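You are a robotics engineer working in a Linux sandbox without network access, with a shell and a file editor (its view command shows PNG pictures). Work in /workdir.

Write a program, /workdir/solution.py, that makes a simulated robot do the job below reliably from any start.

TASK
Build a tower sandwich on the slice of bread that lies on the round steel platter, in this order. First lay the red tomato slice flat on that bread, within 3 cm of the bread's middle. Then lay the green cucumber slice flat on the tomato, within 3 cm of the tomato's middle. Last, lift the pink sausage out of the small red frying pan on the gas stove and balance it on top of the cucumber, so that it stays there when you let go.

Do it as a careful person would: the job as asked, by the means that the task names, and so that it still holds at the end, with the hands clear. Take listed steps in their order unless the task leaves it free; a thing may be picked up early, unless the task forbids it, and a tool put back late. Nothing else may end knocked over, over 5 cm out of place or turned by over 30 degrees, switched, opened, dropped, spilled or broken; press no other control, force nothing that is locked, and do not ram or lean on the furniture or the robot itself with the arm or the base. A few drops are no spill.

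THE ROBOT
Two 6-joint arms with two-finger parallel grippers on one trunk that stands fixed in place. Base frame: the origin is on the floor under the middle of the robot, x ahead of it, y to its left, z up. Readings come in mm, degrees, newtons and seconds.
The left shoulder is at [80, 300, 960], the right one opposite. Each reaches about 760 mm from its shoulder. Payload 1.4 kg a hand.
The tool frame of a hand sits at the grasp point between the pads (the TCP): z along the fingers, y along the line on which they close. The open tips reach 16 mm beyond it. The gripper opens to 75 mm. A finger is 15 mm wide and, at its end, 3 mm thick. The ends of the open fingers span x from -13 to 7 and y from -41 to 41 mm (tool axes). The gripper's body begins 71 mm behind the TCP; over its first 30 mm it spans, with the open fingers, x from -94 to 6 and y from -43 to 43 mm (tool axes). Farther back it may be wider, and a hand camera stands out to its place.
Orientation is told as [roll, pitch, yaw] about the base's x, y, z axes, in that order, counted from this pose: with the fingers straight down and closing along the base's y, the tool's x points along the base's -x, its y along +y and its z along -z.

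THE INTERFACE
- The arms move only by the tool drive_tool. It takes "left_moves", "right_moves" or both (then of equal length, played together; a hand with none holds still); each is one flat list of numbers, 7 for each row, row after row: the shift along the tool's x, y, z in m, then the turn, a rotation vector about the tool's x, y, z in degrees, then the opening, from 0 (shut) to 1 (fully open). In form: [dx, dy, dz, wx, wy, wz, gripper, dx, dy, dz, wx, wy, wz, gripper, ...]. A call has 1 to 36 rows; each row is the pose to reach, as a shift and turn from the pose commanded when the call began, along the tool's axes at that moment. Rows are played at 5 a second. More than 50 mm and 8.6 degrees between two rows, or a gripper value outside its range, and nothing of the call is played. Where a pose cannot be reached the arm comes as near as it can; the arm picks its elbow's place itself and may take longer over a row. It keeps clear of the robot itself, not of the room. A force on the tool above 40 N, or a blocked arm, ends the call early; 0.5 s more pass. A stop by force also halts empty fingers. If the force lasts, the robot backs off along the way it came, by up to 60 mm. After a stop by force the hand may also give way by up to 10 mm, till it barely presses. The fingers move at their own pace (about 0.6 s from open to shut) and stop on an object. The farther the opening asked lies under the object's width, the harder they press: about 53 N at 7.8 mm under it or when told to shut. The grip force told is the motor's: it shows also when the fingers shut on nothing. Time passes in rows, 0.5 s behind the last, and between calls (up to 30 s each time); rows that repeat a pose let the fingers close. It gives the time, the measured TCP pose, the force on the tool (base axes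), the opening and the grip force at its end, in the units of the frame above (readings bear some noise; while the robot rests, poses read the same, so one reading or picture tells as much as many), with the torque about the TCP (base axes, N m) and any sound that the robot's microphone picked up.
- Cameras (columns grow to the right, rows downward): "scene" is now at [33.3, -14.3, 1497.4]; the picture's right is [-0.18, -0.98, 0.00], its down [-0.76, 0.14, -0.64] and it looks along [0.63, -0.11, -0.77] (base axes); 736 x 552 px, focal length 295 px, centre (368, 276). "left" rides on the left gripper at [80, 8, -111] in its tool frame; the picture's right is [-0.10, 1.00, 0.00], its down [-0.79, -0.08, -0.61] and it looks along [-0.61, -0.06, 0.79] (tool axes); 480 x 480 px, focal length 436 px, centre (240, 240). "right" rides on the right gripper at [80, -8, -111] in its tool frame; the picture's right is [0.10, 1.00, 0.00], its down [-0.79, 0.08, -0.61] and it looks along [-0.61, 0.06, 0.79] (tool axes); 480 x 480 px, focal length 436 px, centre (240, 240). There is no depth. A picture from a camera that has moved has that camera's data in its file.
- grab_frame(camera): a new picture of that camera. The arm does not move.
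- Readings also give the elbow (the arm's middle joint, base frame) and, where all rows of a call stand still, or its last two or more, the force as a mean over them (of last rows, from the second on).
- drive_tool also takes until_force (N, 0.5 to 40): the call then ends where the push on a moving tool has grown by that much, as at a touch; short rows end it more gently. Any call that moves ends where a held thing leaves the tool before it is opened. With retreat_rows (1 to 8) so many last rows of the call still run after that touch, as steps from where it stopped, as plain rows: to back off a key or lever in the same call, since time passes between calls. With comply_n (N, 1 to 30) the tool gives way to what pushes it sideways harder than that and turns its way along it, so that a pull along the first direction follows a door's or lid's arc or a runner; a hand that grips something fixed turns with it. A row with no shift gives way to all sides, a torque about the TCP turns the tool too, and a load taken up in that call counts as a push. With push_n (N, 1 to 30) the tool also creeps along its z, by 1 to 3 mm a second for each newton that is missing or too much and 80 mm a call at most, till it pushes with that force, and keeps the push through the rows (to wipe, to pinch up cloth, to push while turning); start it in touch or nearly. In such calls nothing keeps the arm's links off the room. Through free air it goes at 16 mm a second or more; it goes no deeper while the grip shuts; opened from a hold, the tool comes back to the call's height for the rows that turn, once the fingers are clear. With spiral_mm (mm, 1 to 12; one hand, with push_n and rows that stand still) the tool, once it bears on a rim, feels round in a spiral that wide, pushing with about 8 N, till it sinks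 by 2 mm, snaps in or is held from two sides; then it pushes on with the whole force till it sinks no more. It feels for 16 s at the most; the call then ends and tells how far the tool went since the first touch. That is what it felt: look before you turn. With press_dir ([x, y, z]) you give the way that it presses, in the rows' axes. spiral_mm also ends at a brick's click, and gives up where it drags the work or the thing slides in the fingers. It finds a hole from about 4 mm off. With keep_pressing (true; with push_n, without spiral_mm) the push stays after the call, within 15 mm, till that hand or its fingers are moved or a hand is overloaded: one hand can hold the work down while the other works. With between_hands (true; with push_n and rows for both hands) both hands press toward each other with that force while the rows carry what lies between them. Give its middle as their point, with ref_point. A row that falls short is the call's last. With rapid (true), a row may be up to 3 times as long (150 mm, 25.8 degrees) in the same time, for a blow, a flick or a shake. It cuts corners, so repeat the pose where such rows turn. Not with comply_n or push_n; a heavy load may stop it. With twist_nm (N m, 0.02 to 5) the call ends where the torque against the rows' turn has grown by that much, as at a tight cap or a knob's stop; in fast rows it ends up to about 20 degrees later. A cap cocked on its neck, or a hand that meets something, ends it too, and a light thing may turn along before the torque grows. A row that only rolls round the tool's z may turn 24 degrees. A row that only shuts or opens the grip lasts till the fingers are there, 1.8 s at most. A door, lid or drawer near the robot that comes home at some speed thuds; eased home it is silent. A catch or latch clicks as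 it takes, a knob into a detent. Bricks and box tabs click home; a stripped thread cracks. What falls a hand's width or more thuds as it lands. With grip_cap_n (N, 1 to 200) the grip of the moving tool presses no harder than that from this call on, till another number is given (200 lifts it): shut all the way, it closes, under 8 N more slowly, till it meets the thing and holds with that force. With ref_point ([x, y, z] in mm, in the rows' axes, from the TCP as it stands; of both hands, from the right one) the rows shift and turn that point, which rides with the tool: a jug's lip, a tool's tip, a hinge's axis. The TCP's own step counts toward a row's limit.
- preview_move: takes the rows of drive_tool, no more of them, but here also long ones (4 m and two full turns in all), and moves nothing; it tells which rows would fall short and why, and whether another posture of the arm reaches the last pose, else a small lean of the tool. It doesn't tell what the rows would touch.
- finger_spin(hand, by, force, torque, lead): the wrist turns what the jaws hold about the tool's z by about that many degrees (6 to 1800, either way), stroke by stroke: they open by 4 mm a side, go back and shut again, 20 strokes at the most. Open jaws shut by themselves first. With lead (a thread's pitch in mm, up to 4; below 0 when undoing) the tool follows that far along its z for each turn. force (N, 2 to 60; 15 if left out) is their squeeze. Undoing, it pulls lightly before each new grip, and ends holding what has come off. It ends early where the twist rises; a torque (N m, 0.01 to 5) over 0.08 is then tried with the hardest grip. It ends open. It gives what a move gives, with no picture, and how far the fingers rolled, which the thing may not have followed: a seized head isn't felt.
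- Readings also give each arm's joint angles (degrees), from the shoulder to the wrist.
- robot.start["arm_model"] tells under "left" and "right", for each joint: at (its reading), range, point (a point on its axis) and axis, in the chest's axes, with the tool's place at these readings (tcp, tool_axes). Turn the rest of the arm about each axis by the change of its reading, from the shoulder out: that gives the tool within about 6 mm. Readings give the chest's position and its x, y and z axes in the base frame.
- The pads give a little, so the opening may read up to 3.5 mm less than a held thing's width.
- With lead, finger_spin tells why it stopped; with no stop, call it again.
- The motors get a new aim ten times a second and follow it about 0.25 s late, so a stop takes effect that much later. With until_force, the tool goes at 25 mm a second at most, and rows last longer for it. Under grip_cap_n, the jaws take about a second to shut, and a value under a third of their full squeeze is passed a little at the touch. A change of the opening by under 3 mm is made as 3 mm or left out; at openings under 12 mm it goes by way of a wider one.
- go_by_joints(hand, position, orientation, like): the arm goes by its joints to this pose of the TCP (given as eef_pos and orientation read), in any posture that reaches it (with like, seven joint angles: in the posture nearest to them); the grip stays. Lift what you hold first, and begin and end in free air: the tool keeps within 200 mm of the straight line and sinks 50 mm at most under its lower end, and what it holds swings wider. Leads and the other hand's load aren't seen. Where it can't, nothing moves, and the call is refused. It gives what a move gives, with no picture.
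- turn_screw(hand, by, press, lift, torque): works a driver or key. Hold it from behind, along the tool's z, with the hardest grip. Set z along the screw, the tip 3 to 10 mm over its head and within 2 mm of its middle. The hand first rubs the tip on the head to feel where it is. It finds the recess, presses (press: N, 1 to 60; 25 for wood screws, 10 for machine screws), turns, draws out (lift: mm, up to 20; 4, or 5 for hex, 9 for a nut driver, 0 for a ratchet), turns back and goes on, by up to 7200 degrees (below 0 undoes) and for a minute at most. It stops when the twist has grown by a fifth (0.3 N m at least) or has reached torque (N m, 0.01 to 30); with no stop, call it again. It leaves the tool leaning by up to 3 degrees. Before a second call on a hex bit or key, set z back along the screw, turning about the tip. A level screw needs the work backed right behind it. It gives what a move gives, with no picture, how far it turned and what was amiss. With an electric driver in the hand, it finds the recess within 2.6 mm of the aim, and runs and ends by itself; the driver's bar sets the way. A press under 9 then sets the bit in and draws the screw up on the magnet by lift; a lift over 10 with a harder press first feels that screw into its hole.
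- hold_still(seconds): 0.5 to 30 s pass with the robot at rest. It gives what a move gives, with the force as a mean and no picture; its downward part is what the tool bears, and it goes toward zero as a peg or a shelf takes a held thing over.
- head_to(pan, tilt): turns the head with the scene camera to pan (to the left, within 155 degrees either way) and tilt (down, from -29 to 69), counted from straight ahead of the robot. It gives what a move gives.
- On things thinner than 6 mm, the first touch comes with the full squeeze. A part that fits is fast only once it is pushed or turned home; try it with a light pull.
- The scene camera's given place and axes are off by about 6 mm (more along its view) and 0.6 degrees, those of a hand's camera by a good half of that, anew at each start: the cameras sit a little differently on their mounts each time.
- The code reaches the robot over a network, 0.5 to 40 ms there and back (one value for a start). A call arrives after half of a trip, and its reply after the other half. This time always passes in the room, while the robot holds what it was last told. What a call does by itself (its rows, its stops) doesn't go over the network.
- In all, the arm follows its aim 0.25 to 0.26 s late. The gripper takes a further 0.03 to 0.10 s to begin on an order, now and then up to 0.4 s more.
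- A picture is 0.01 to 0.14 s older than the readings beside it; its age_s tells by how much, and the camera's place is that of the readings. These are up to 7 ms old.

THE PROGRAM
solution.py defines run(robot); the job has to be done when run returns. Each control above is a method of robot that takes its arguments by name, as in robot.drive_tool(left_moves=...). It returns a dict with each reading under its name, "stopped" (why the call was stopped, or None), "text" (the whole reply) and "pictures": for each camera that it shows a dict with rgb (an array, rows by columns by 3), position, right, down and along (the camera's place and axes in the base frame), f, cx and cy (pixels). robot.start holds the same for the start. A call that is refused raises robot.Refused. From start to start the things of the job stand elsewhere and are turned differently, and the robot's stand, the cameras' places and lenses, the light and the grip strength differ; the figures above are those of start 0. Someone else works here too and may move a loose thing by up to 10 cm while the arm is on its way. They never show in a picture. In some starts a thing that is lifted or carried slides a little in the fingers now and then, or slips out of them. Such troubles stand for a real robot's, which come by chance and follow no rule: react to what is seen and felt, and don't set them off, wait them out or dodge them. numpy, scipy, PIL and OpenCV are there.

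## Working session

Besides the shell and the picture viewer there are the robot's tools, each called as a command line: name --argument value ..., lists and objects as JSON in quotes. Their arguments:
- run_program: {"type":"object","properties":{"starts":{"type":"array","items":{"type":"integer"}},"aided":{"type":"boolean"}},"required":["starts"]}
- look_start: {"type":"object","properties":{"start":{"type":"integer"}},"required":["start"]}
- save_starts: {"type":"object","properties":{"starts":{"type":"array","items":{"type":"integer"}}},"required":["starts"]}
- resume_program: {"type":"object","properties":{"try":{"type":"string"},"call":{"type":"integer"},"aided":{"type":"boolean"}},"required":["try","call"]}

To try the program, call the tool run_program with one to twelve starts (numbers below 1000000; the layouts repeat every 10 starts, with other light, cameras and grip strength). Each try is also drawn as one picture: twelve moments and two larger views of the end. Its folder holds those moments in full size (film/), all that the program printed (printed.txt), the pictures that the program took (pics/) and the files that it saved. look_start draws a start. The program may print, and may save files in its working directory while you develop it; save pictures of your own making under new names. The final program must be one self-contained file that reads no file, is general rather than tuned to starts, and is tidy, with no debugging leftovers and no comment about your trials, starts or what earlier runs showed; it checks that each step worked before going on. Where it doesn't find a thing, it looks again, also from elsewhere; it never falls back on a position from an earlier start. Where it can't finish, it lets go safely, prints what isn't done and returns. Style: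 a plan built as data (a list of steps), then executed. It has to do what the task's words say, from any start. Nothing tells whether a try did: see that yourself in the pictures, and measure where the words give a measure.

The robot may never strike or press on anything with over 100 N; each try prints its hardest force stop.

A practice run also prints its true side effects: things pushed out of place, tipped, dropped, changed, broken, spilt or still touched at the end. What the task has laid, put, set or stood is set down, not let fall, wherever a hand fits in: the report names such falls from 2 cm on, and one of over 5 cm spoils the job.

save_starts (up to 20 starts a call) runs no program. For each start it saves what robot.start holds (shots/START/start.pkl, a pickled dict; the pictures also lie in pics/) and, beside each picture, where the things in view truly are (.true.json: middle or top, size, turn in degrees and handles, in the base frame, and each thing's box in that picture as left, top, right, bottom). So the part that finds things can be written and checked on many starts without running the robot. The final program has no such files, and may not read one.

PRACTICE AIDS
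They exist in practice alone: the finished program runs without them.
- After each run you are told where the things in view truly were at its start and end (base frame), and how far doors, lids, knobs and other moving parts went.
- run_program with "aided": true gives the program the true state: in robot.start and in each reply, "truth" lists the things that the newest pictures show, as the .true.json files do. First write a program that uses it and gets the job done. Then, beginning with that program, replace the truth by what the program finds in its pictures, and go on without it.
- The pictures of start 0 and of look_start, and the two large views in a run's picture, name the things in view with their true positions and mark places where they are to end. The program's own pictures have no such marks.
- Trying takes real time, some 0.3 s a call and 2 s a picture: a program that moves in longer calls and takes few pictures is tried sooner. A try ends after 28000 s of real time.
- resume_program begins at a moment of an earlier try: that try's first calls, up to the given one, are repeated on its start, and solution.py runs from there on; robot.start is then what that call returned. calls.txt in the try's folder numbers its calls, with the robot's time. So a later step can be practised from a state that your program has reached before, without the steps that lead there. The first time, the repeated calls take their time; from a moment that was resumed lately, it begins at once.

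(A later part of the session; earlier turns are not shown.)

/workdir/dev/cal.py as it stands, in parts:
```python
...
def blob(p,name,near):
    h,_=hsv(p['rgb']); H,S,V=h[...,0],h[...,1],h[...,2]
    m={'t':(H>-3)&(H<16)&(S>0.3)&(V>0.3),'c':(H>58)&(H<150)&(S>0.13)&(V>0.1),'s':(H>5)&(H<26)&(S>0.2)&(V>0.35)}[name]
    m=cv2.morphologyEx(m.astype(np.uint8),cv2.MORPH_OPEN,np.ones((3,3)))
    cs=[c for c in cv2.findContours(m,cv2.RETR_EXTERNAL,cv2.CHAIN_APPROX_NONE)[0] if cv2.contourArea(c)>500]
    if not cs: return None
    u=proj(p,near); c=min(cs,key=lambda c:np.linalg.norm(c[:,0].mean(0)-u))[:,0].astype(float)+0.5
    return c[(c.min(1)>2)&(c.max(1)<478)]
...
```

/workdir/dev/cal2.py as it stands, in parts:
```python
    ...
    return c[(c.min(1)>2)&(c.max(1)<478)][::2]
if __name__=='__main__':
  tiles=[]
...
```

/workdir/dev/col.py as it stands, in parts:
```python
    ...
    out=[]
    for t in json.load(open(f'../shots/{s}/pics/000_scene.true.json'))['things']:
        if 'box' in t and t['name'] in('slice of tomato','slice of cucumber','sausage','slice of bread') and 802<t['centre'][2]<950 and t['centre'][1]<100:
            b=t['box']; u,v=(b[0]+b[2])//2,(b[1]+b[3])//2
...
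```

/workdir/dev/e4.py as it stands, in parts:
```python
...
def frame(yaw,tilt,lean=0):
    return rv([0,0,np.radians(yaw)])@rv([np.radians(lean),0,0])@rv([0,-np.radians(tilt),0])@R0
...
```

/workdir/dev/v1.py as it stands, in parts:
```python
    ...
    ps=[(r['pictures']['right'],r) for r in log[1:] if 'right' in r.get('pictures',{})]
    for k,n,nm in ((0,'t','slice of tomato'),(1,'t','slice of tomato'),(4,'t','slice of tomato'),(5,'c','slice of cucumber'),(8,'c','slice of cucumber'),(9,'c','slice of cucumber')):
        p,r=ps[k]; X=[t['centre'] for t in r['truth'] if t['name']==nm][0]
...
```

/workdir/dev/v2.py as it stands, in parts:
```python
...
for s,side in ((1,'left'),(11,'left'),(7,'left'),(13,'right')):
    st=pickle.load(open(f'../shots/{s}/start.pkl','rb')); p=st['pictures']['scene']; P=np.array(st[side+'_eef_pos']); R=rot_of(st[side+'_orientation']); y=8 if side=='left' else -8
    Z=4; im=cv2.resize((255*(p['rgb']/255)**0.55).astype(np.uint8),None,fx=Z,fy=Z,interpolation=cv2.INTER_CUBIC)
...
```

View /workdir/view/a.png

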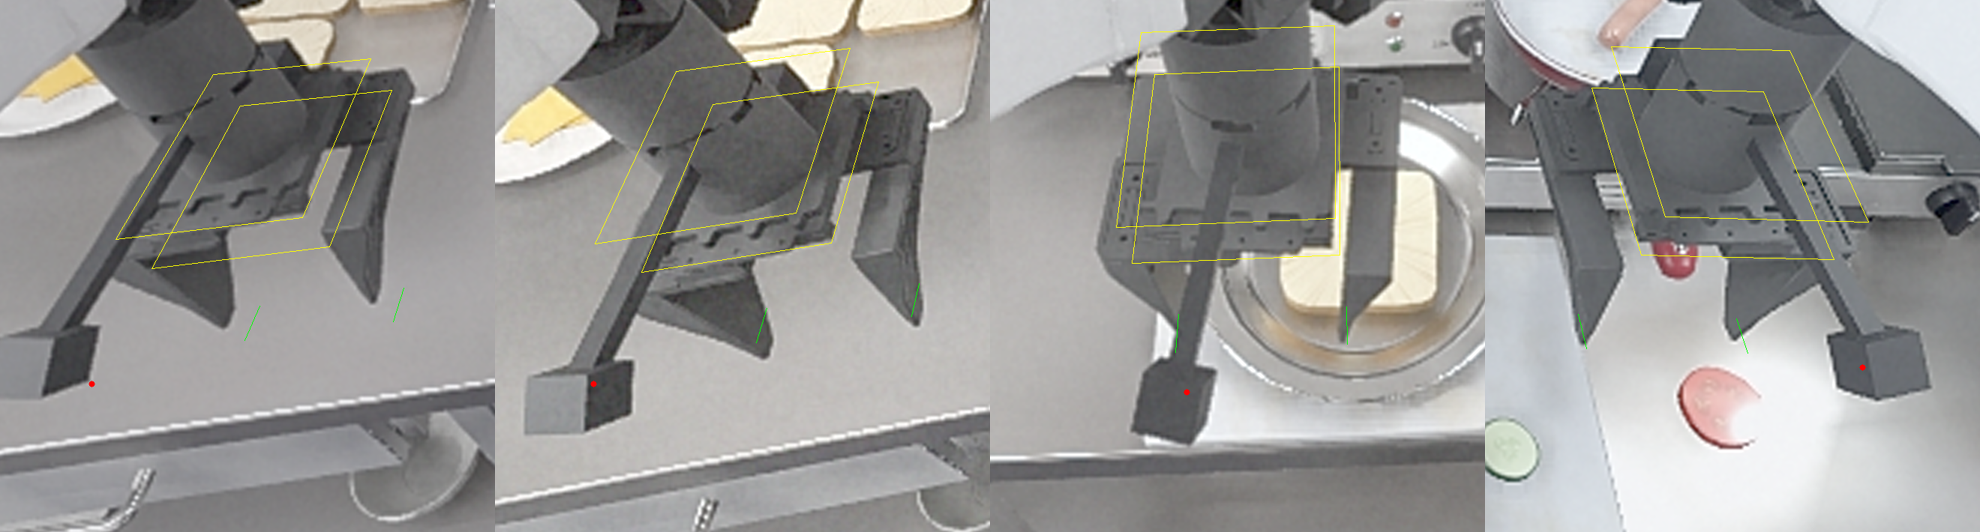

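```bash
cd /workdir/dev; cat > p1_things.py <<'EOF'
"""Builds a tower sandwich: tomato on the bread, cucumber on the tomato, sausage on the cucumber.

The head camera tells roughly where things are, the hand camera guides the last centimetres, and
heights are found by touch. Lengths are in mm, angles in degrees, places in the base frame.
A hand pose is the array [x, y, z, yaw, tilt, lean]: with the last three at zero the fingers point
down; tilt swings them ahead, lean lifts one finger above the other.
"""
from dataclasses import dataclass

import cv2
import numpy as np
from scipy.optimize import least_squares
from scipy.spatial.transform import Rotation

UP = np.array([0.0, 0.0, 1.0])


# ---------------------------------------------------------------- the things and the plan

@dataclass(frozen=True)
class Kind:
    """A thing's colour and shape: a flat core of half sides `core`, grown by `radius`."""
    name: str
    hue: tuple
    saturation: float
    radius: float
    height: float
    core: tuple = (0.0, 0.0)
    rolls: bool = False

    @property
    def width(self):
        return 2 * (self.radius + self.core[1])

    @property
    def half_length(self):
        return self.radius + self.core[0]

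    def surface(self):
        """Points on the thing's outside, about its middle."""
        rings = [(1.0, -1.0), (1.0, 1.0)]
        if self.rolls:
            rings = [(np.cos(a), np.sin(a)) for a in np.linspace(-1.5, 1.5, 11)]
        around = heading(np.arange(4, 360, 8))
        return np.vstack([around * self.radius * spread + np.sign(around) * [*self.core, 0]
                          + UP * rise * self.height / 2 for spread, rise in rings])


BREAD = Kind("bread", (33, 62), 0.12, 14.0, 12.0, core=(34.0, 34.0))
TOMATO = Kind("tomato slice", (-1, 13), 0.24, 27.8, 8.0)
CUCUMBER = Kind("cucumber slice", (58, 150), 0.11, 20.0, 6.0)
SAUSAGE = Kind("sausage", (10.5, 25), 0.2, 9.5, 19.0, core=(30.5, 0.0), rolls=True)
JUG = Kind("jug", (-15, 5), 0.42, 45.0, 130.0)


@dataclass(frozen=True)
class Step:
    """Lay `thing` on `base`, with its middle at most `tolerance` from the middle of the base."""
    thing: Kind
    base: Kind
    tolerance: float


PLAN = [
    Step(TOMATO, BREAD, 22.0),
    Step(CUCUMBER, TOMATO, 16.0),
    Step(SAUSAGE, CUCUMBER, 19.0),
]

# Nominal sizes of the kitchenware; they give first guesses and room to keep, no more.
WORKTOP = 800.0
BOARD_TOP = WORKTOP + 15
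PLATTER_RIM, PLATTER_RADIUS = WORKTOP + 37, 112.0
STOVE_TOP, STOVE_HALF_DEPTH = WORKTOP + 70, 135.0
GRILL_TOP, GRILL_LID_TOP = WORKTOP + 150, WORKTOP + 330
PAN_FLOOR, PAN_RIM, PAN_RADIUS = WORKTOP + 93, WORKTOP + 130, 88.0
HANDLE_HEIGHT, HANDLE_END = WORKTOP + 137, 245.0
JUG_TOP = WORKTOP + 200


class Trouble(Exception):
    """A part of a step did not work; the step may be tried again."""


def heading(yaw):
    """Level unit vector(s) of the given yaw."""
    angle = np.radians(yaw)
    return np.stack([np.cos(angle), np.sin(angle), np.zeros_like(angle)], axis=-1)


def bearing(vector):
    return np.degrees(np.arctan2(vector[..., 1], vector[..., 0]))


def wrap(angle, period=360):
    return (angle + period / 2) % period - period / 2


def apart(a, b):
    """Level distance of two places."""
    return float(np.hypot(a[0] - b[0], a[1] - b[1]))

EOF
cat > p2_vision.py <<'EOF'

# ---------------------------------------------------------------- seeing

@dataclass
class Sighting:
    kind: Kind
    middle: np.ndarray
    yaw: float = 0.0
    match: float = 1.0

    @property
    def top(self):
        return self.middle[2] + self.kind.height / 2

    @property
    def foot(self):
        return self.middle[2] - self.kind.height / 2


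class View:
    """A white-balanced picture with its camera. `hidden` marks pixels that may hide a thing."""
    DIRECTIONS = heading(np.arange(0, 360, 10))[:, :2].T

    def __init__(self, picture):
        self.origin = np.array(picture["position"], float)
        self.axes = np.array([picture["right"], picture["down"], picture["along"]], float)
        self.focal = picture["f"]
        self.centre = np.array([picture["cx"], picture["cy"]]) - 0.5
        rgb = cv2.GaussianBlur(picture["rgb"].astype(np.float32), (0, 0), 0.7)
        self.grey = rgb.mean(axis=2)
        hsv = cv2.cvtColor(rgb / self.colour_cast(rgb) / 255, cv2.COLOR_RGB2HSV)
        self.hue, self.saturation, self.value = wrap(hsv[..., 0]), hsv[..., 1], hsv[..., 2]
        self.hidden = np.ones(self.grey.shape, np.uint8)
        self.hidden[1:-1, 1:-1] = 0

    @staticmethod
    def colour_cast(rgb):
        """The colour that the many grey surfaces have in this picture."""
        pixels = rgb[::3, ::3].reshape(-1, 3)
        pixels = pixels[(pixels.min(axis=1) > 45) & (pixels.max(axis=1) < 245)]
        tints = pixels / pixels.mean(axis=1, keepdims=True)
        cast = np.ones(3, np.float32)
        for tolerance in (0.13, 0.08, 0.05):
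            near = np.abs(tints - cast).max(axis=1) < tolerance
            if near.sum() > 50:
                cast = np.median(tints[near], axis=0)
        return cast

    def project(self, points):
        local = (points - self.origin) @ self.axes.T
        return self.centre + self.focal * local[..., :2] / np.maximum(local[..., 2:], 1.0)

    def ray(self, pixel):
        return np.append((pixel - self.centre) / self.focal, 1.0) @ self.axes

    def sample(self, image, points):
        u, v = np.moveaxis(np.rint(self.project(points)).astype(int), -1, 0)
        return image[np.clip(v, 0, image.shape[0] - 1), np.clip(u, 0, image.shape[1] - 1)]

    def shadow_of(self, points):
        """Mask of the pixels that the convex hull of these points covers."""
        mask = np.zeros_like(self.hidden)
        corners = np.clip(np.rint(self.project(points)), -5000, 5000).astype(np.int32)
        return cv2.fillConvexPoly(mask, cv2.convexHull(corners), 1)

    def coloured(self, kind, scale):
        """Mask of the kind's colour, rid of fringes; `scale` is in pixels per mm."""
        mask = ((self.hue > kind.hue[0]) & (self.hue < kind.hue[1])
                & (self.saturation > kind.saturation)
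                & (self.saturation * self.value > 0.05)).astype(np.uint8)
        size = int(np.clip(scale * 1.2, 1, 3)) * 2 + 1
        return cv2.morphologyEx(mask, cv2.MORPH_OPEN, np.ones((size, size), np.uint8))

    def find(self, kind, guess, slack, within=None, cover=(), least=0.5):
        """Things of this kind whose middle is within about `slack` of the height of `guess`.

        With `within`, they lie at most that far from `guess`. Kinds in `cover` may hide a part.
        At least the share `least` of the outline has to match. The best match comes first.
        """
        scale = self.focal / np.linalg.norm(guess - self.origin)
        mask = self.coloured(kind, scale)
        hidden = self.hidden.copy()
        for other in cover:
            hidden |= self.coloured(other, scale) & (1 - mask)
        hidden = cv2.dilate(hidden, np.ones((2 * int(1.5 * scale) + 3,) * 2, np.uint8))
        count, labels, stats, _ = cv2.connectedComponentsWithStats(mask)
        smallest = 0.03 * (kind.width * scale) ** 2
        blobs = [labels == k for k in range(1, count) if stats[k, cv2.CC_STAT_AREA] > smallest]
        if cover:
            zone = self.shadow_of(guess + kind.surface() * 1.3) > 0
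            parts = [blob for blob in blobs if (blob & zone).sum() > 0.5 * blob.sum()]
            blobs += [np.any(parts, axis=0)] if len(parts) > 1 else []
        found = [self.fit(kind, blob, hidden, guess[2], slack) for blob in blobs]
        found = [seen for seen in found if seen and seen.match >= least
                 and (within is None or apart(seen.middle, guess) <= within)]
        return sorted(found, key=lambda seen: -seen.match)

    def fit(self, kind, blob, hidden, height, slack):
        """Places the kind's shape so that it reaches as far as the blob in every direction."""
        pixels = np.argwhere(blob)[:, ::-1]
        extent = pixels @ self.DIRECTIONS
        outermost = pixels[extent.argmax(axis=0)]
        visible = hidden[outermost[:, 1], outermost[:, 0]] == 0
        ray = self.ray((pixels.min(axis=0) + pixels.max(axis=0)) / 2)
        if visible.mean() < 0.3:
            return None
        reach = extent.max(axis=0)[visible] + 0.3
        size = np.ptp(extent, axis=0).max()
        noise = 0.45 + 0.008 * size
        surface = kind.surface()

        def shape(place):
            return place[:3] + Rotation.from_rotvec(UP * np.radians(place[3])).apply(surface)

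        def misfit(place):
            outline = (self.project(shape(place)) @ self.DIRECTIONS[:, visible]).max(axis=0)
            return (outline - reach) / noise

        def residuals(place):
            gaps = misfit(place)
            return np.append(np.sign(gaps) * np.sqrt(np.log1p(gaps ** 2)),
                             2 * (place[2] - height) / slack)

        depths = [2 * kind.half_length * self.focal / size]
        if ray[2] * (height - self.origin[2]) > 0:
            depths.append((height - self.origin[2]) / ray[2])
        yaws = np.arange(0, 180, 15) if kind.core[0] else [0]
        starts = [np.append(self.origin + depth * ray, yaw) for depth in depths for yaw in yaws]
        start = min(starts, key=lambda place: np.sum(residuals(place) ** 2))
        place = least_squares(residuals, start, diff_step=1e-5, max_nfev=40).x
        filled = (blob & (self.shadow_of(shape(place)) > 0)).sum() / max(
            1, (self.shadow_of(shape(place)) & (1 - hidden)).sum())
        if abs(place[2] - height) > 3 * slack or filled < 0.35:
            return None
        return Sighting(kind, place[:3], place[3], np.sum(np.abs(misfit(place)) < 2.2) / len(visible))

    def find_rim(self, near, height, radius, within):
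        """Middle and contrast of the level circle with the clearest edge all the way round."""
        steps = np.arange(-within, within + 1, 4.0)
        middles = np.array([[near[0] + x, near[1] + y, height] for x in steps for y in steps
                            if np.hypot(x, y) <= within])
        around = heading(np.arange(0, 360, 6))
        rings = np.array([self.sample(self.grey, middles[:, None] + (radius + offset) * around)
                          for offset in (-5, -2.5, 0, 2.5, 5)])
        contrast = np.quantile(np.ptp(rings, axis=0) / rings.max(axis=0).clip(20), 0.2, axis=1)
        return middles[contrast.argmax()], contrast.max()

    def find_handle(self, pan):
        """Yaw of the red handle that leaves this pan, and the share of it that is red."""
        yaws = np.arange(0, 360, 1.0)
        along = np.linspace(PAN_RADIUS + 30, HANDLE_END - 10, 14)[:, None]
        points = [pan[0], pan[1], HANDLE_HEIGHT] + along * heading(yaws)[:, None]
        red = (self.hue > -20) & (self.hue < 5) & (self.saturation > 0.45)
        share = self.sample(red, points).mean(axis=1)
        best = share >= 0.9 * share.max()
        return bearing(heading(yaws[best]).mean(axis=0)), share.max()

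    def find_fingertip(self, expected):
        """Pixel of the dark finger's point near where it is expected, if it stands out clearly."""
        u, v = np.rint(self.project(expected)).astype(int)
        window = self.grey[v - 32:v + 45, u - 32:u + 33]
        finger = np.quantile(window[-8:], 0.25)
        ground = np.quantile(window[:30], 0.1)
        if ground < 1.5 * finger + 10:
            return None
        _, labels = cv2.connectedComponents((window < finger + 0.5 * (ground - finger)).astype(np.uint8))
        rows, columns = np.nonzero(labels == np.bincount(labels[-1], labels[-1] > 0).argmax())
        point = rows <= rows.min() + 3
        if rows.min() == 0 or np.ptp(columns[point]) > 14:
            return None
        return np.array([u - 32 + columns[point].mean(), v - 32 + rows.min()])

EOF
cat > t_scene.py <<'EOF'
import pickle,json,glob,sys,time
exec(open('p1_things.py').read()+open('p2_vision.py').read())
np.set_printoptions(suppress=True,precision=0,linewidth=220)
def test(tag,p,T):
    t0=time.time(); v=View(p); out=[]
    for kind,nm,z,sl in((TOMATO,'slice of tomato',808,15),(CUCUMBER,'slice of cucumber',812,15),(SAUSAGE,'sausage',903,15),(BREAD,'slice of bread',824,15),(JUG,'drink jug',865,5)):
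        f=v.find(kind,np.array([450,-250,z]),sl,least=0.3)
        X=T.get(nm); s=''
        for a in f:
            e=a.middle-X if X is not None else a.middle
            s+=f" {e}m{a.match:.1f}"
            if kind is BREAD: c,k=v.find_rim(a.middle,PLATTER_RIM,PLATTER_RADIUS,32); s+=f"rim{k:.2f}"
            if kind is SAUSAGE:
                c,k=v.find_rim(a.middle,PAN_RIM,PAN_RADIUS,64); y,sh=v.find_handle(c); s+=f" y{a.yaw:.0f} pan{(c-a.middle)[:2]}{k:.2f} h{y:.0f} {sh:.1f}"
        out.append(nm.split()[-1][:3]+s)
    print(tag,' | '.join(out),f'{time.time()-t0:.1f}s')
def tr(things): return {t['name']:np.array(t['centre']) for t in things if not('bread' in t['name'] and (t['centre'][2]>900 or t['centre'][1]>150))}
if __name__=='__main__':
  for s in range(20):
    st=pickle.load(open(f'../shots/{s}/start.pkl','rb')); test(s,st['pictures']['scene'],tr(json.load(open(f'../shots/{s}/pics/000_scene.true.json'))['things']))
  for f in sorted(glob.glob('../runs/004*/log.pkl')):
    r=[r for r in pickle.load(open(f,'rb'))[1:] if 'scene' in r.get('pictures',{})][0]; test(f[12:-8],r['pictures']['scene'],tr(r['truth']))
EOF
python3 t_scene.py
```

```text
0 tom [-110. -143.    1.]m0.5 [548. 997.   5.]m0.4 | cuc [577. 920.  -8.]m0.8 [-507. -244.   -7.]m0.3 | sau [ 259. -390.  894.]m0.7 y117 pan[60. 12.]0.06 h-134 0.1 [1021.  988.  903.]m0.4 y33 pan[ 28. -56.]0.05 h168 0.0 [1133.  964.  908.]m0.3 y134 pan[-56. -12.]0.03 h168 0.0 | bre [314. 467.   4.]m0.7rim0.02 [ 675. 1006.    3.]m0.6rim0.03 [1113. 1406.    0.]m0.4rim0.00 [442. 214.   4.]m0.3rim0.15 | jug [1190.  697.  864.]m0.4 0.5s
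1 tom [ 1.  1. 15.]m0.7 [-146.  -32.    1.]m0.5 [ 490. 1104.    5.]m0.4 [-42. -53.   6.]m0.4 [17463. 13895.     2.]m0.3 | cuc [14. -1. -9.]m1.0 | sau [ 30.  -7. -10.]m1.0 y139 pan[-20.  28.]0.10 h173 1.0 [ 314. 1384.    1.]m0.5 y72 pan[-56. -28.]0.01 h168 0.0 [-484.  -36.   11.]m0.5 y117 pan[60.  4.]0.06 h-69 0.4 [ 352. 1292.    5.]m0.4 y136 pan[-52.  -8.]0.09 h168 0.0 | bre [1033. 1353.   -3.]m0.5rim0.00 [ 2. 14. 16.]m0.5rim0.19 [ 658. 1023.  -13.]m0.4rim0.02 [272. 568.   2.]m0.4rim0.04 [435. 206.   4.]m0.3rim0.11 | jug [1149.  681.  864.]m0.4 0.4s
2 tom [-13.  21.  14.]m0.9 [ 738. 1247.    6.]m0.5 [ -52. -113.    5.]m0.4 | cuc [-3. 14. -3.]m1.0 [-484. -238.   -5.]m0.4 | sau [ 14.   5. -16.]m1.0 y138 pan[-20.  40.]0.06 h176 0.1 | bre [244. 800. -26.]m0.8rim0.04 [303. 478.   2.]m0.4rim0.06 [  -47. -1225.    -2.]m0.3rim0.04 | jug 0.3s
3 tom [-14.   9.  -1.]m0.9 [ -62. -221.   16.]m0.6 [462. 911.   6.]m0.4 | cuc [ -8.   2. -13.]m1.0 | sau [ -6.  -1. -14.]m1.0 y139 pan[-16.  60.]0.08 h-178 0.1 | bre [231. 762. -25.]m0.6rim0.01 [281. 445.   6.]m0.4rim0.05 [-36.  10.  12.]m0.4rim0.24 | jug 0.3s
4 tom [-11.  16.  19.]m1.0 [ -89. -106.    8.]m0.6 [ 422. 1033.    5.]m0.4 | cuc [506. 876.  -1.]m0.9 [503. 923.  -7.]m0.5 | sau [833. 741. 905.]m0.7 y117 pan[  0. -32.]0.08 h-50 0.6 [ 261. -358.  898.]m0.5 y136 pan[44. 20.]0.08 h168 0.0 [1060.  961.  908.]m0.4 y145 pan[-48.  -8.]0.06 h168 0.0 [814. 849. 904.]m0.4 y76 pan[12. 28.]0.08 h168 0.0 | bre [237. 755. -21.]m0.6rim0.04 [ 987. 1320.   -3.]m0.5rim0.00 [543. 893.   4.]m0.5rim0.05 [511. 188.   5.]m0.4rim0.08 [583. 789.  -9.]m0.4rim0.05 | jug [1130.  714.  864.]m0.4 0.5s
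5 tom [ 8. 11. 12.]m1.0 [ 515. 1037.   10.]m0.5 [  13. -119.    5.]m0.4 | cuc [14.  2. -4.]m1.0 [509. 877.   3.]m0.8 [516. 934.  -8.]m0.6 [462. 844.  -8.]m0.6 | sau [ 27.  -2. -12.]m1.0 y142 pan[-24.  28.]0.16 h173 1.0 [ 113. 1057.   -1.]m0.9 y142 pan[ 8. 28.]0.08 h-63 0.6 [-473.  -45.   -1.]m0.7 y116 pan[56. 16.]0.06 h-65 0.6 [ 322. 1253.    6.]m0.4 y134 pan[-48.  -8.]0.06 h168 0.0 | bre [251. 764. -21.]m0.7rim0.05 [574. 922.   3.]m0.5rim0.04 [ 979. 1297.   -4.]m0.5rim0.01 [473. 218.   4.]m0.4rim0.11 [ 25. -31. -13.]m0.4rim0.11 [ 446. 1167.   -0.]m0.3rim0.03 [188. 570.   1.]m0.3rim0.02 | jug [ 681. 1341.  -18.]m0.4 0.6s
6 tom [ -1. -11.   9.]m1.0 [ -15. -140.   15.]m0.6 [ 484. 1006.    5.]m0.4 [ 435. 1669.    5.]m0.4 | cuc [512. 868.  -4.]m1.0 [  5. -13.  -6.]m1.0 [ 601. 1439.   -4.]m0.4 | sau [795. 735. 901.]m0.8 y135 pan[-8.  0.]0.07 h-62 0.6 [ 958. 1018.  903.]m0.5 y77 pan[-40. -48.]0.02 h173 0.1 [992. 936. 909.]m0.4 y134 pan[-60. -16.]0.04 h168 0.0 [ 212. -345.  898.]m0.4 y128 pan[ 24. -32.]0.04 h-56 0.1 | bre [235. 743. -21.]m0.7rim0.04 [576. 918.   8.]m0.6rim0.04 [ 950. 1296.   -4.]m0.5rim0.00 [ 410. 1124.  -15.]m0.4rim0.02 [197. 582.   1.]m0.3rim0.01 | jug [1063.  697.  864.]m0.4 [ 811. 1254.  865.]m0.3 0.5s
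7 tom [-20.  13.  25.]m1.0 [379. 998.   4.]m0.4 [ -82. -180.   10.]m0.3 | cuc [ 2. -4. -7.]m1.0 [510. 864.  -1.]m0.8 [521. 907.  -7.]m0.5 [619. 980.  -3.]m0.3 | sau [ 106. 1031.    2.]m0.7 y113 pan[44. -8.]0.07 h-78 0.6 [ 319. 1181.    4.]m0.4 y41 pan[-52.  -4.]0.03 h168 0.0 [ 360. 1297.   -2.]m0.4 y62 pan[-52. -24.]0.03 h168 0.0 [-482.  -43.   -4.]m0.4 y130 pan[60. -8.]0.06 h-71 0.4 [ 107. 1119.    1.]m0.3 y36 pan[-16. -16.]0.06 h-62 0.2 | bre [237. 745. -21.]m0.6rim0.01 [  3. -36. -14.]m0.4rim0.12 [556. 888.  -3.]m0.4rim0.03 | jug [1059.  689.  864.]m0.3 0.7s
8 tom [ 0.  5. 27.]m1.0 [ 119. -327.    7.]m0.5 [556. 938.   4.]m0.4 | cuc [ 8. -6.  3.]m1.0 [538. 922.  -3.]m0.4 | sau [722. 751. 907.]m0.7 y121 pan[-16.  -8.]0.09 h-60 0.6 [919. 976. 908.]m0.4 y148 pan[-56. -24.]0.05 h168 0.0 [708. 858. 903.]m0.4 y74 pan[52.  4.]0.06 h-68 0.1 | bre [620. 962.   6.]m0.5rim0.04 [615. 807. -11.]m0.4rim0.06 [ 971. 1362.    0.]m0.4rim0.00 [359. 578.   3.]m0.4rim0.02 | jug [957. 702. 864.]m0.3 0.4s
9 tom [-10.   3.  -1.]m0.6 [460. 933.   5.]m0.4 | cuc [-8.  2. -1.]m1.0 [345. 787.  -0.]m0.6 [496. 867.  -2.]m0.6 | sau [  3.  -5. -15.]m1.0 y139 pan[-24.  40.]0.28 h175 0.4 [ 107. 1044.   -3.]m0.8 y131 pan[ 32. -16.]0.07 h-78 0.6 [  81. 1136.    1.]m0.4 y87 pan[ -4. -24.]0.06 h-63 0.2 [ 288. 1232.    6.]m0.4 y141 pan[-56. -20.]0.07 h168 0.0 | bre [ 942. 1260.   -4.]m0.5rim0.00 [528. 890.   2.]m0.5rim0.04 [244. 751. -13.]m0.4rim0.01 [-17.   4.   9.]m0.4rim0.23 [-545. -421.   -2.]m0.3rim0.03 | jug 0.6s
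10 tom [  -1. -190.   -3.]m0.6 [497. 955.   4.]m0.4 | cuc [525. 909.  -3.]m0.4 | sau [846. 698. 900.]m0.7 y113 pan[-4. -4.]0.09 h-59 0.6 [828. 782. 903.]m0.4 y198 pan[ 28. -52.]0.08 h-64 0.6 [ 253. -394.  914.]m0.4 y114 pan[64.  0.]0.09 h-126 0.1 [1052.  895.  908.]m0.4 y141 pan[-60. -20.]0.06 h168 0.0 | bre [238. 746. -22.]m0.6rim0.07 [  5. -26.   1.]m0.6rim0.21 [600. 924.   6.]m0.5rim0.04 [418. 151.   4.]m0.4rim0.08 [ 999. 1278.   -7.]m0.4rim0.00 [188. 588.   2.]m0.3rim0.02 | jug [1119.  637.  864.]m0.3 0.4s
11 tom [-51. -69.  10.]m0.5 [ 437. 1069.    5.]m0.4 | cuc [  0. -13. -15.]m1.0 | sau [ 11. -15. -15.]m1.0 y140 pan[-28.  28.]0.17 h172 0.4 [ 233. 1285.   -1.]m0.5 y45 pan[  0. -56.]0.04 h168 0.0 [ 285. 1230.    6.]m0.4 y133 pan[-60. -12.]0.04 h168 0.0 [-495.  -28.   -2.]m0.4 y117 pan[48.  4.]0.06 h-68 0.5 | bre [-33.   1.  13.]m0.5rim0.22 [ 931. 1265.    0.]m0.4rim0.01 [240. 532.   3.]m0.4rim0.04 [393. 187.   4.]m0.3rim0.14 | jug [ 655. 1328.  -19.]m0.4 0.4s
12 tom [-9.  9. 25.]m1.0 [ 471. 1036.    8.]m0.5 | cuc [ 6. -7. -9.]m1.0 [ 738. 1015.   -9.]m0.6 | sau [ 263. 1325.    2.]m0.7 y71 pan[  8. -56.]0.02 h168 0.0 [ 23. -17. -11.]m0.6 y140 pan[-24.  32.]0.12 h173 1.0 [ 317. 1214.   -3.]m0.5 y13 pan[-48.  36.]0.04 h168 0.0 | bre [243. 759. -19.]m0.7rim0.02 [ 929. 1293.   -4.]m0.5rim0.01 [293. 437.   4.]m0.5rim0.05 [-8.  3. 21.]m0.4rim0.23 [387. 197.   5.]m0.4rim0.16 [ 386. 1149.   -2.]m0.4rim0.02 | jug 0.4s
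13 tom [ 4.  7. -3.]m0.8 [471. 929.   5.]m0.5 [ -44. -230.   15.]m0.4 | cuc [  8.   3. -12.]m1.0 [514. 886.  -3.]m0.9 [653. 977.  -3.]m0.3 | sau [ 13.  -0. -10.]m1.0 y138 pan[-8. 60.]0.09 h168 0.0 [ 121. 1064.   -3.]m0.7 y117 pan[ 40. -16.]0.09 h-82 0.6 [ 285. 1345.    1.]m0.5 y87 pan[-16. -60.]0.01 h168 0.0 [ 310. 1258.    5.]m0.4 y138 pan[-56. -16.]0.06 h168 0.0 | bre [582. 942.   7.]m0.6rim0.04 [-5.  2. 15.]m0.6rim0.28 [ 966. 1308.   -8.]m0.4rim0.00 [255. 773. -14.]m0.3rim0.02 | jug [876. 567. 865.]m0.6 0.4s
14 tom [-14.  13.  25.]m1.0 [ 450. 1049.    6.]m0.4 [-97. -98.   6.]m0.4 | cuc [ 5. -2. -6.]m1.0 [506. 883.   2.]m0.8 [659. 987.  -3.]m0.3 | sau [ 17.  -7. -12.]m1.0 y139 pan[-24.  28.]0.15 h173 1.0 [ 101. 1049.    3.]m0.6 y112 pan[ 0. 20.]0.07 h-58 0.6 [-477.  -77.   -3.]m0.6 y117 pan[40. 24.]0.08 h-65 0.8 [ 321. 1268.    5.]m0.4 y136 pan[-48. -12.]0.06 h168 0.0 | bre [238. 767. -18.]m0.6rim0.10 [578. 940.   3.]m0.5rim0.04 [1023. 1320.   -3.]m0.5rim0.01 [452. 231.   3.]m0.4rim0.09 | jug [ 677. 1351.  -19.]m0.4 0.5s
15 tom [  4. -11.   0.]m0.8 [  -9. -124.    7.]m0.7 [ 505. 1040.    5.]m0.4 | cuc [ 6. -5. -6.]m1.0 [522. 894.  -5.]m0.9 | sau [  610. -2110.    -7.]m0.8 y126 pan[44. 28.]0.00 h168 0.0 [ 112. 1066.   -3.]m0.7 y115 pan[ 56. -12.]0.07 h-81 0.7 [-484.  -51.    9.]m0.7 y115 pan[52. 20.]0.04 h168 0.0 [ 269. 1208.    4.]m0.4 y137 pan[-20. -60.]0.03 h-88 0.4 [ 108. 1157.    1.]m0.4 y38 pan[-8. -8.]0.07 h-63 0.1 | bre [246. 775. -22.]m0.8rim0.04 [-10.  -6.  12.]m0.6rim0.17 [565. 928.   5.]m0.4rim0.04 | jug [1132.  667.  864.]m0.4 0.5s
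16 tom [-9. -1.  6.]m1.0 [ 468. 1012.    5.]m0.4 [ -32. -120.    6.]m0.3 | cuc [ -1.  -4. -13.]m1.0 [491. 871.  -2.]m1.0 | sau [  8.  -6. -16.]m1.0 y140 pan[-28.  28.]0.24 h173 1.0 [  90. 1037.   -1.]m0.7 y110 pan[-20.  60.]0.07 h-60 0.3 [ 292. 1184.    4.]m0.5 y42 pan[-64.   0.]0.03 h168 0.0 | bre [465. 173.   5.]m0.6rim0.10 [ -5. -20.  -5.]m0.5rim0.19 [527. 886.   1.]m0.4rim0.03 [574. 767.  -9.]m0.4rim0.06 [215. 748.  -1.]m0.4rim0.02 | jug [ 633. 1324.  -19.]m0.3 0.5s
17 tom [-21.   4.  25.]m1.0 [-118. -150.    3.]m0.5 [ 400. 1028.    4.]m0.4 [ -45. -245.   10.]m0.4 | cuc [-6. -5. -1.]m1.0 [540. 942.  -3.]m0.4 | sau [  6. -12.  -2.]m1.0 y137 pan[-8. 24.]0.09 h173 0.9 [ 117. 1063.    6.]m0.7 y116 pan[-8.  0.]0.08 h-59 0.6 [ 291. 1220.    2.]m0.4 y158 pan[-36.  44.]0.06 h168 0.0 [-491.  -39.   -5.]m0.4 y135 pan[-56.  20.]0.05 h-65 0.3 [ 121. 1162.    1.]m0.3 y36 pan[ 32. -36.]0.07 h-64 0.4 | bre [250. 785. -20.]m0.8rim0.01 [638. 991.   5.]m0.4rim0.03 [608. 818. -10.]m0.4rim0.05 [-13.  38.   5.]m0.4rim0.11 | jug [ 536. 1257.  -18.]m0.6 0.5s
18 tom [-4. 15. 14.]m1.0 [566. 944.   6.]m0.4 | cuc [510. 873.  -4.]m1.0 [ 1.  7. -1.]m1.0 [351. 788.  -3.]m0.4 [ 602. 1439.   -5.]m0.3 [ 674. 1047.   -3.]m0.3 | sau [ 118. 1033.    2.]m0.8 y153 pan[36. -4.]0.06 h-81 0.6 [  5.   1. -10.]m0.6 y139 pan[-12.  32.]0.06 h176 0.9 [ 291. 1235.    6.]m0.4 y134 pan[-56. -20.]0.05 h168 0.0 | bre [ 891. 1301.   -5.]m0.5rim0.01 [ 396. 1127.    0.]m0.5rim0.01 [256. 760. -11.]m0.5rim0.01 [544. 911.  -0.]m0.4rim0.04 [321. 643.   4.]m0.4rim0.02 [-21.   9.  13.]m0.4rim0.26 | jug 0.4s
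19 tom [ -26. -204.   17.]m0.8 [ -3. -12.   0.]m0.7 [489. 945.   6.]m0.4 | cuc [  6. -14. -18.]m0.9 | sau [ 11. -16.  -9.]m1.0 y139 pan[-16.  28.]0.14 h173 0.3 [ 340. 1230.   -1.]m0.4 y50 pan[-52. -12.]0.01 h168 0.0 | bre [213. 740.  -6.]m0.4rim0.01 [308. 451.   2.]m0.3rim0.05 | jug 0.3s
start0 tom [-111. -147.   -0.]m0.5 [   2. -174.    4.]m0.5 [541. 993.   5.]m0.4 | cuc [552. 906.   4.]m0.8 | sau [ 45.  -9. -12.]m1.0 y139 pan[-24.  28.]0.05 h172 0.9 [-481.  -49.    3.]m0.8 y116 pan[-44. -44.]0.04 h-35 0.5 [  614. -2118.    -6.]m0.6 y123 pan[-40. -24.]0.02 h168 0.0 [ 144. 1081.   -1.]m0.5 y144 pan[ -4. -60.]0.06 h-28 0.6 | bre [  649. -2378.     2.]m0.4rim0.01 [266. 788.  -1.]m0.4rim0.05 [469. 234.   3.]m0.3rim0.15 [463. 680. -11.]m0.3rim0.03 | jug [ 728. 1369.  -19.]m0.4 0.5s
start13 tom [3. 8. 4.]m0.9 [ -35. -239.    5.]m0.6 [476. 918.   5.]m0.4 | cuc [ 7.  3. -6.]m1.0 [522. 888.  -6.]m0.4 | sau [ 19.  -3. -14.]m1.0 y139 pan[-24.  32.]0.19 h174 1.0 | bre [302. 447.   2.]m0.4rim0.03 [-10.   6.  23.]m0.4rim0.29 | jug [ 527. 1248.  -18.]m0.4 0.3s
start2 tom [-14.  25.  19.]m1.0 [ -48. -117.    5.]m0.5 [ 445. 1043.    5.]m0.4 [  23. -211.    3.]m0.4 | cuc [-5. 15. -2.]m1.0 [519. 948.  -2.]m0.5 [-466. -249.   -5.]m0.4 | sau [  7.  10. -10.]m1.0 y140 pan[-20.  28.]0.20 h174 1.0 [ 119. 1060.   -0.]m0.4 y18 pan[36.  4.]0.06 h-79 0.6 | bre [  559. -2215.     1.]m0.4rim0.01 [217. 779.  -1.]m0.4rim0.04 [-24.  20.  12.]m0.3rim0.31 | jug [ 519. 1268.  -18.]m0.6 0.3s
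start4 tom [-11.  15.  22.]m1.0 [-194. -106.    0.]m0.5 [ 416. 1029.    5.]m0.4 | cuc [ 5.  2. -5.]m1.0 [518. 912.  -3.]m0.5 [664. 984.  -4.]m0.3 | sau [ 20.  -4. -14.]m1.0 y139 pan[-28.  28.]0.19 h173 1.0 [-490.  -51.   -2.]m0.4 y119 pan[-56.  20.]0.04 h-72 0.1 | bre [-10.   2.  22.]m0.5rim0.21 [546. 769.  -2.]m0.4rim0.02 | jug [ 647. 1327.  -19.]m0.4 0.4s
start7 tom [-17.   9.  21.]m1.0 [377. 999.   4.]m0.4 [ -49. -264.    6.]m0.3 | cuc [ 1. -3. -5.]m1.0 | sau [ 14. -12. -17.]m1.0 y139 pan[-28.  28.]0.22 h172 1.0 [-466.  -72.   -9.]m0.5 y105 pan[-40. -48.]0.04 h-37 0.6 | bre [-16.  -3.  26.]m0.5rim0.25 | jug [ 504. 1233.  -19.]m0.4 0.3s
start8 tom [-1.  1. 25.]m1.0 [571. 943.   5.]m0.4 [  52. -208.    8.]m0.4 | cuc [ 5. -7.  7.]m1.0 | sau [ 16. -15.  -2.]m1.0 y139 pan[-8. 20.]0.11 h172 1.0 | bre [-1. -7. 16.]m0.4rim0.36 [409. 225.   3.]m0.3rim0.25 | jug [ 519. 1242.  -19.]m0.4 0.4s
```

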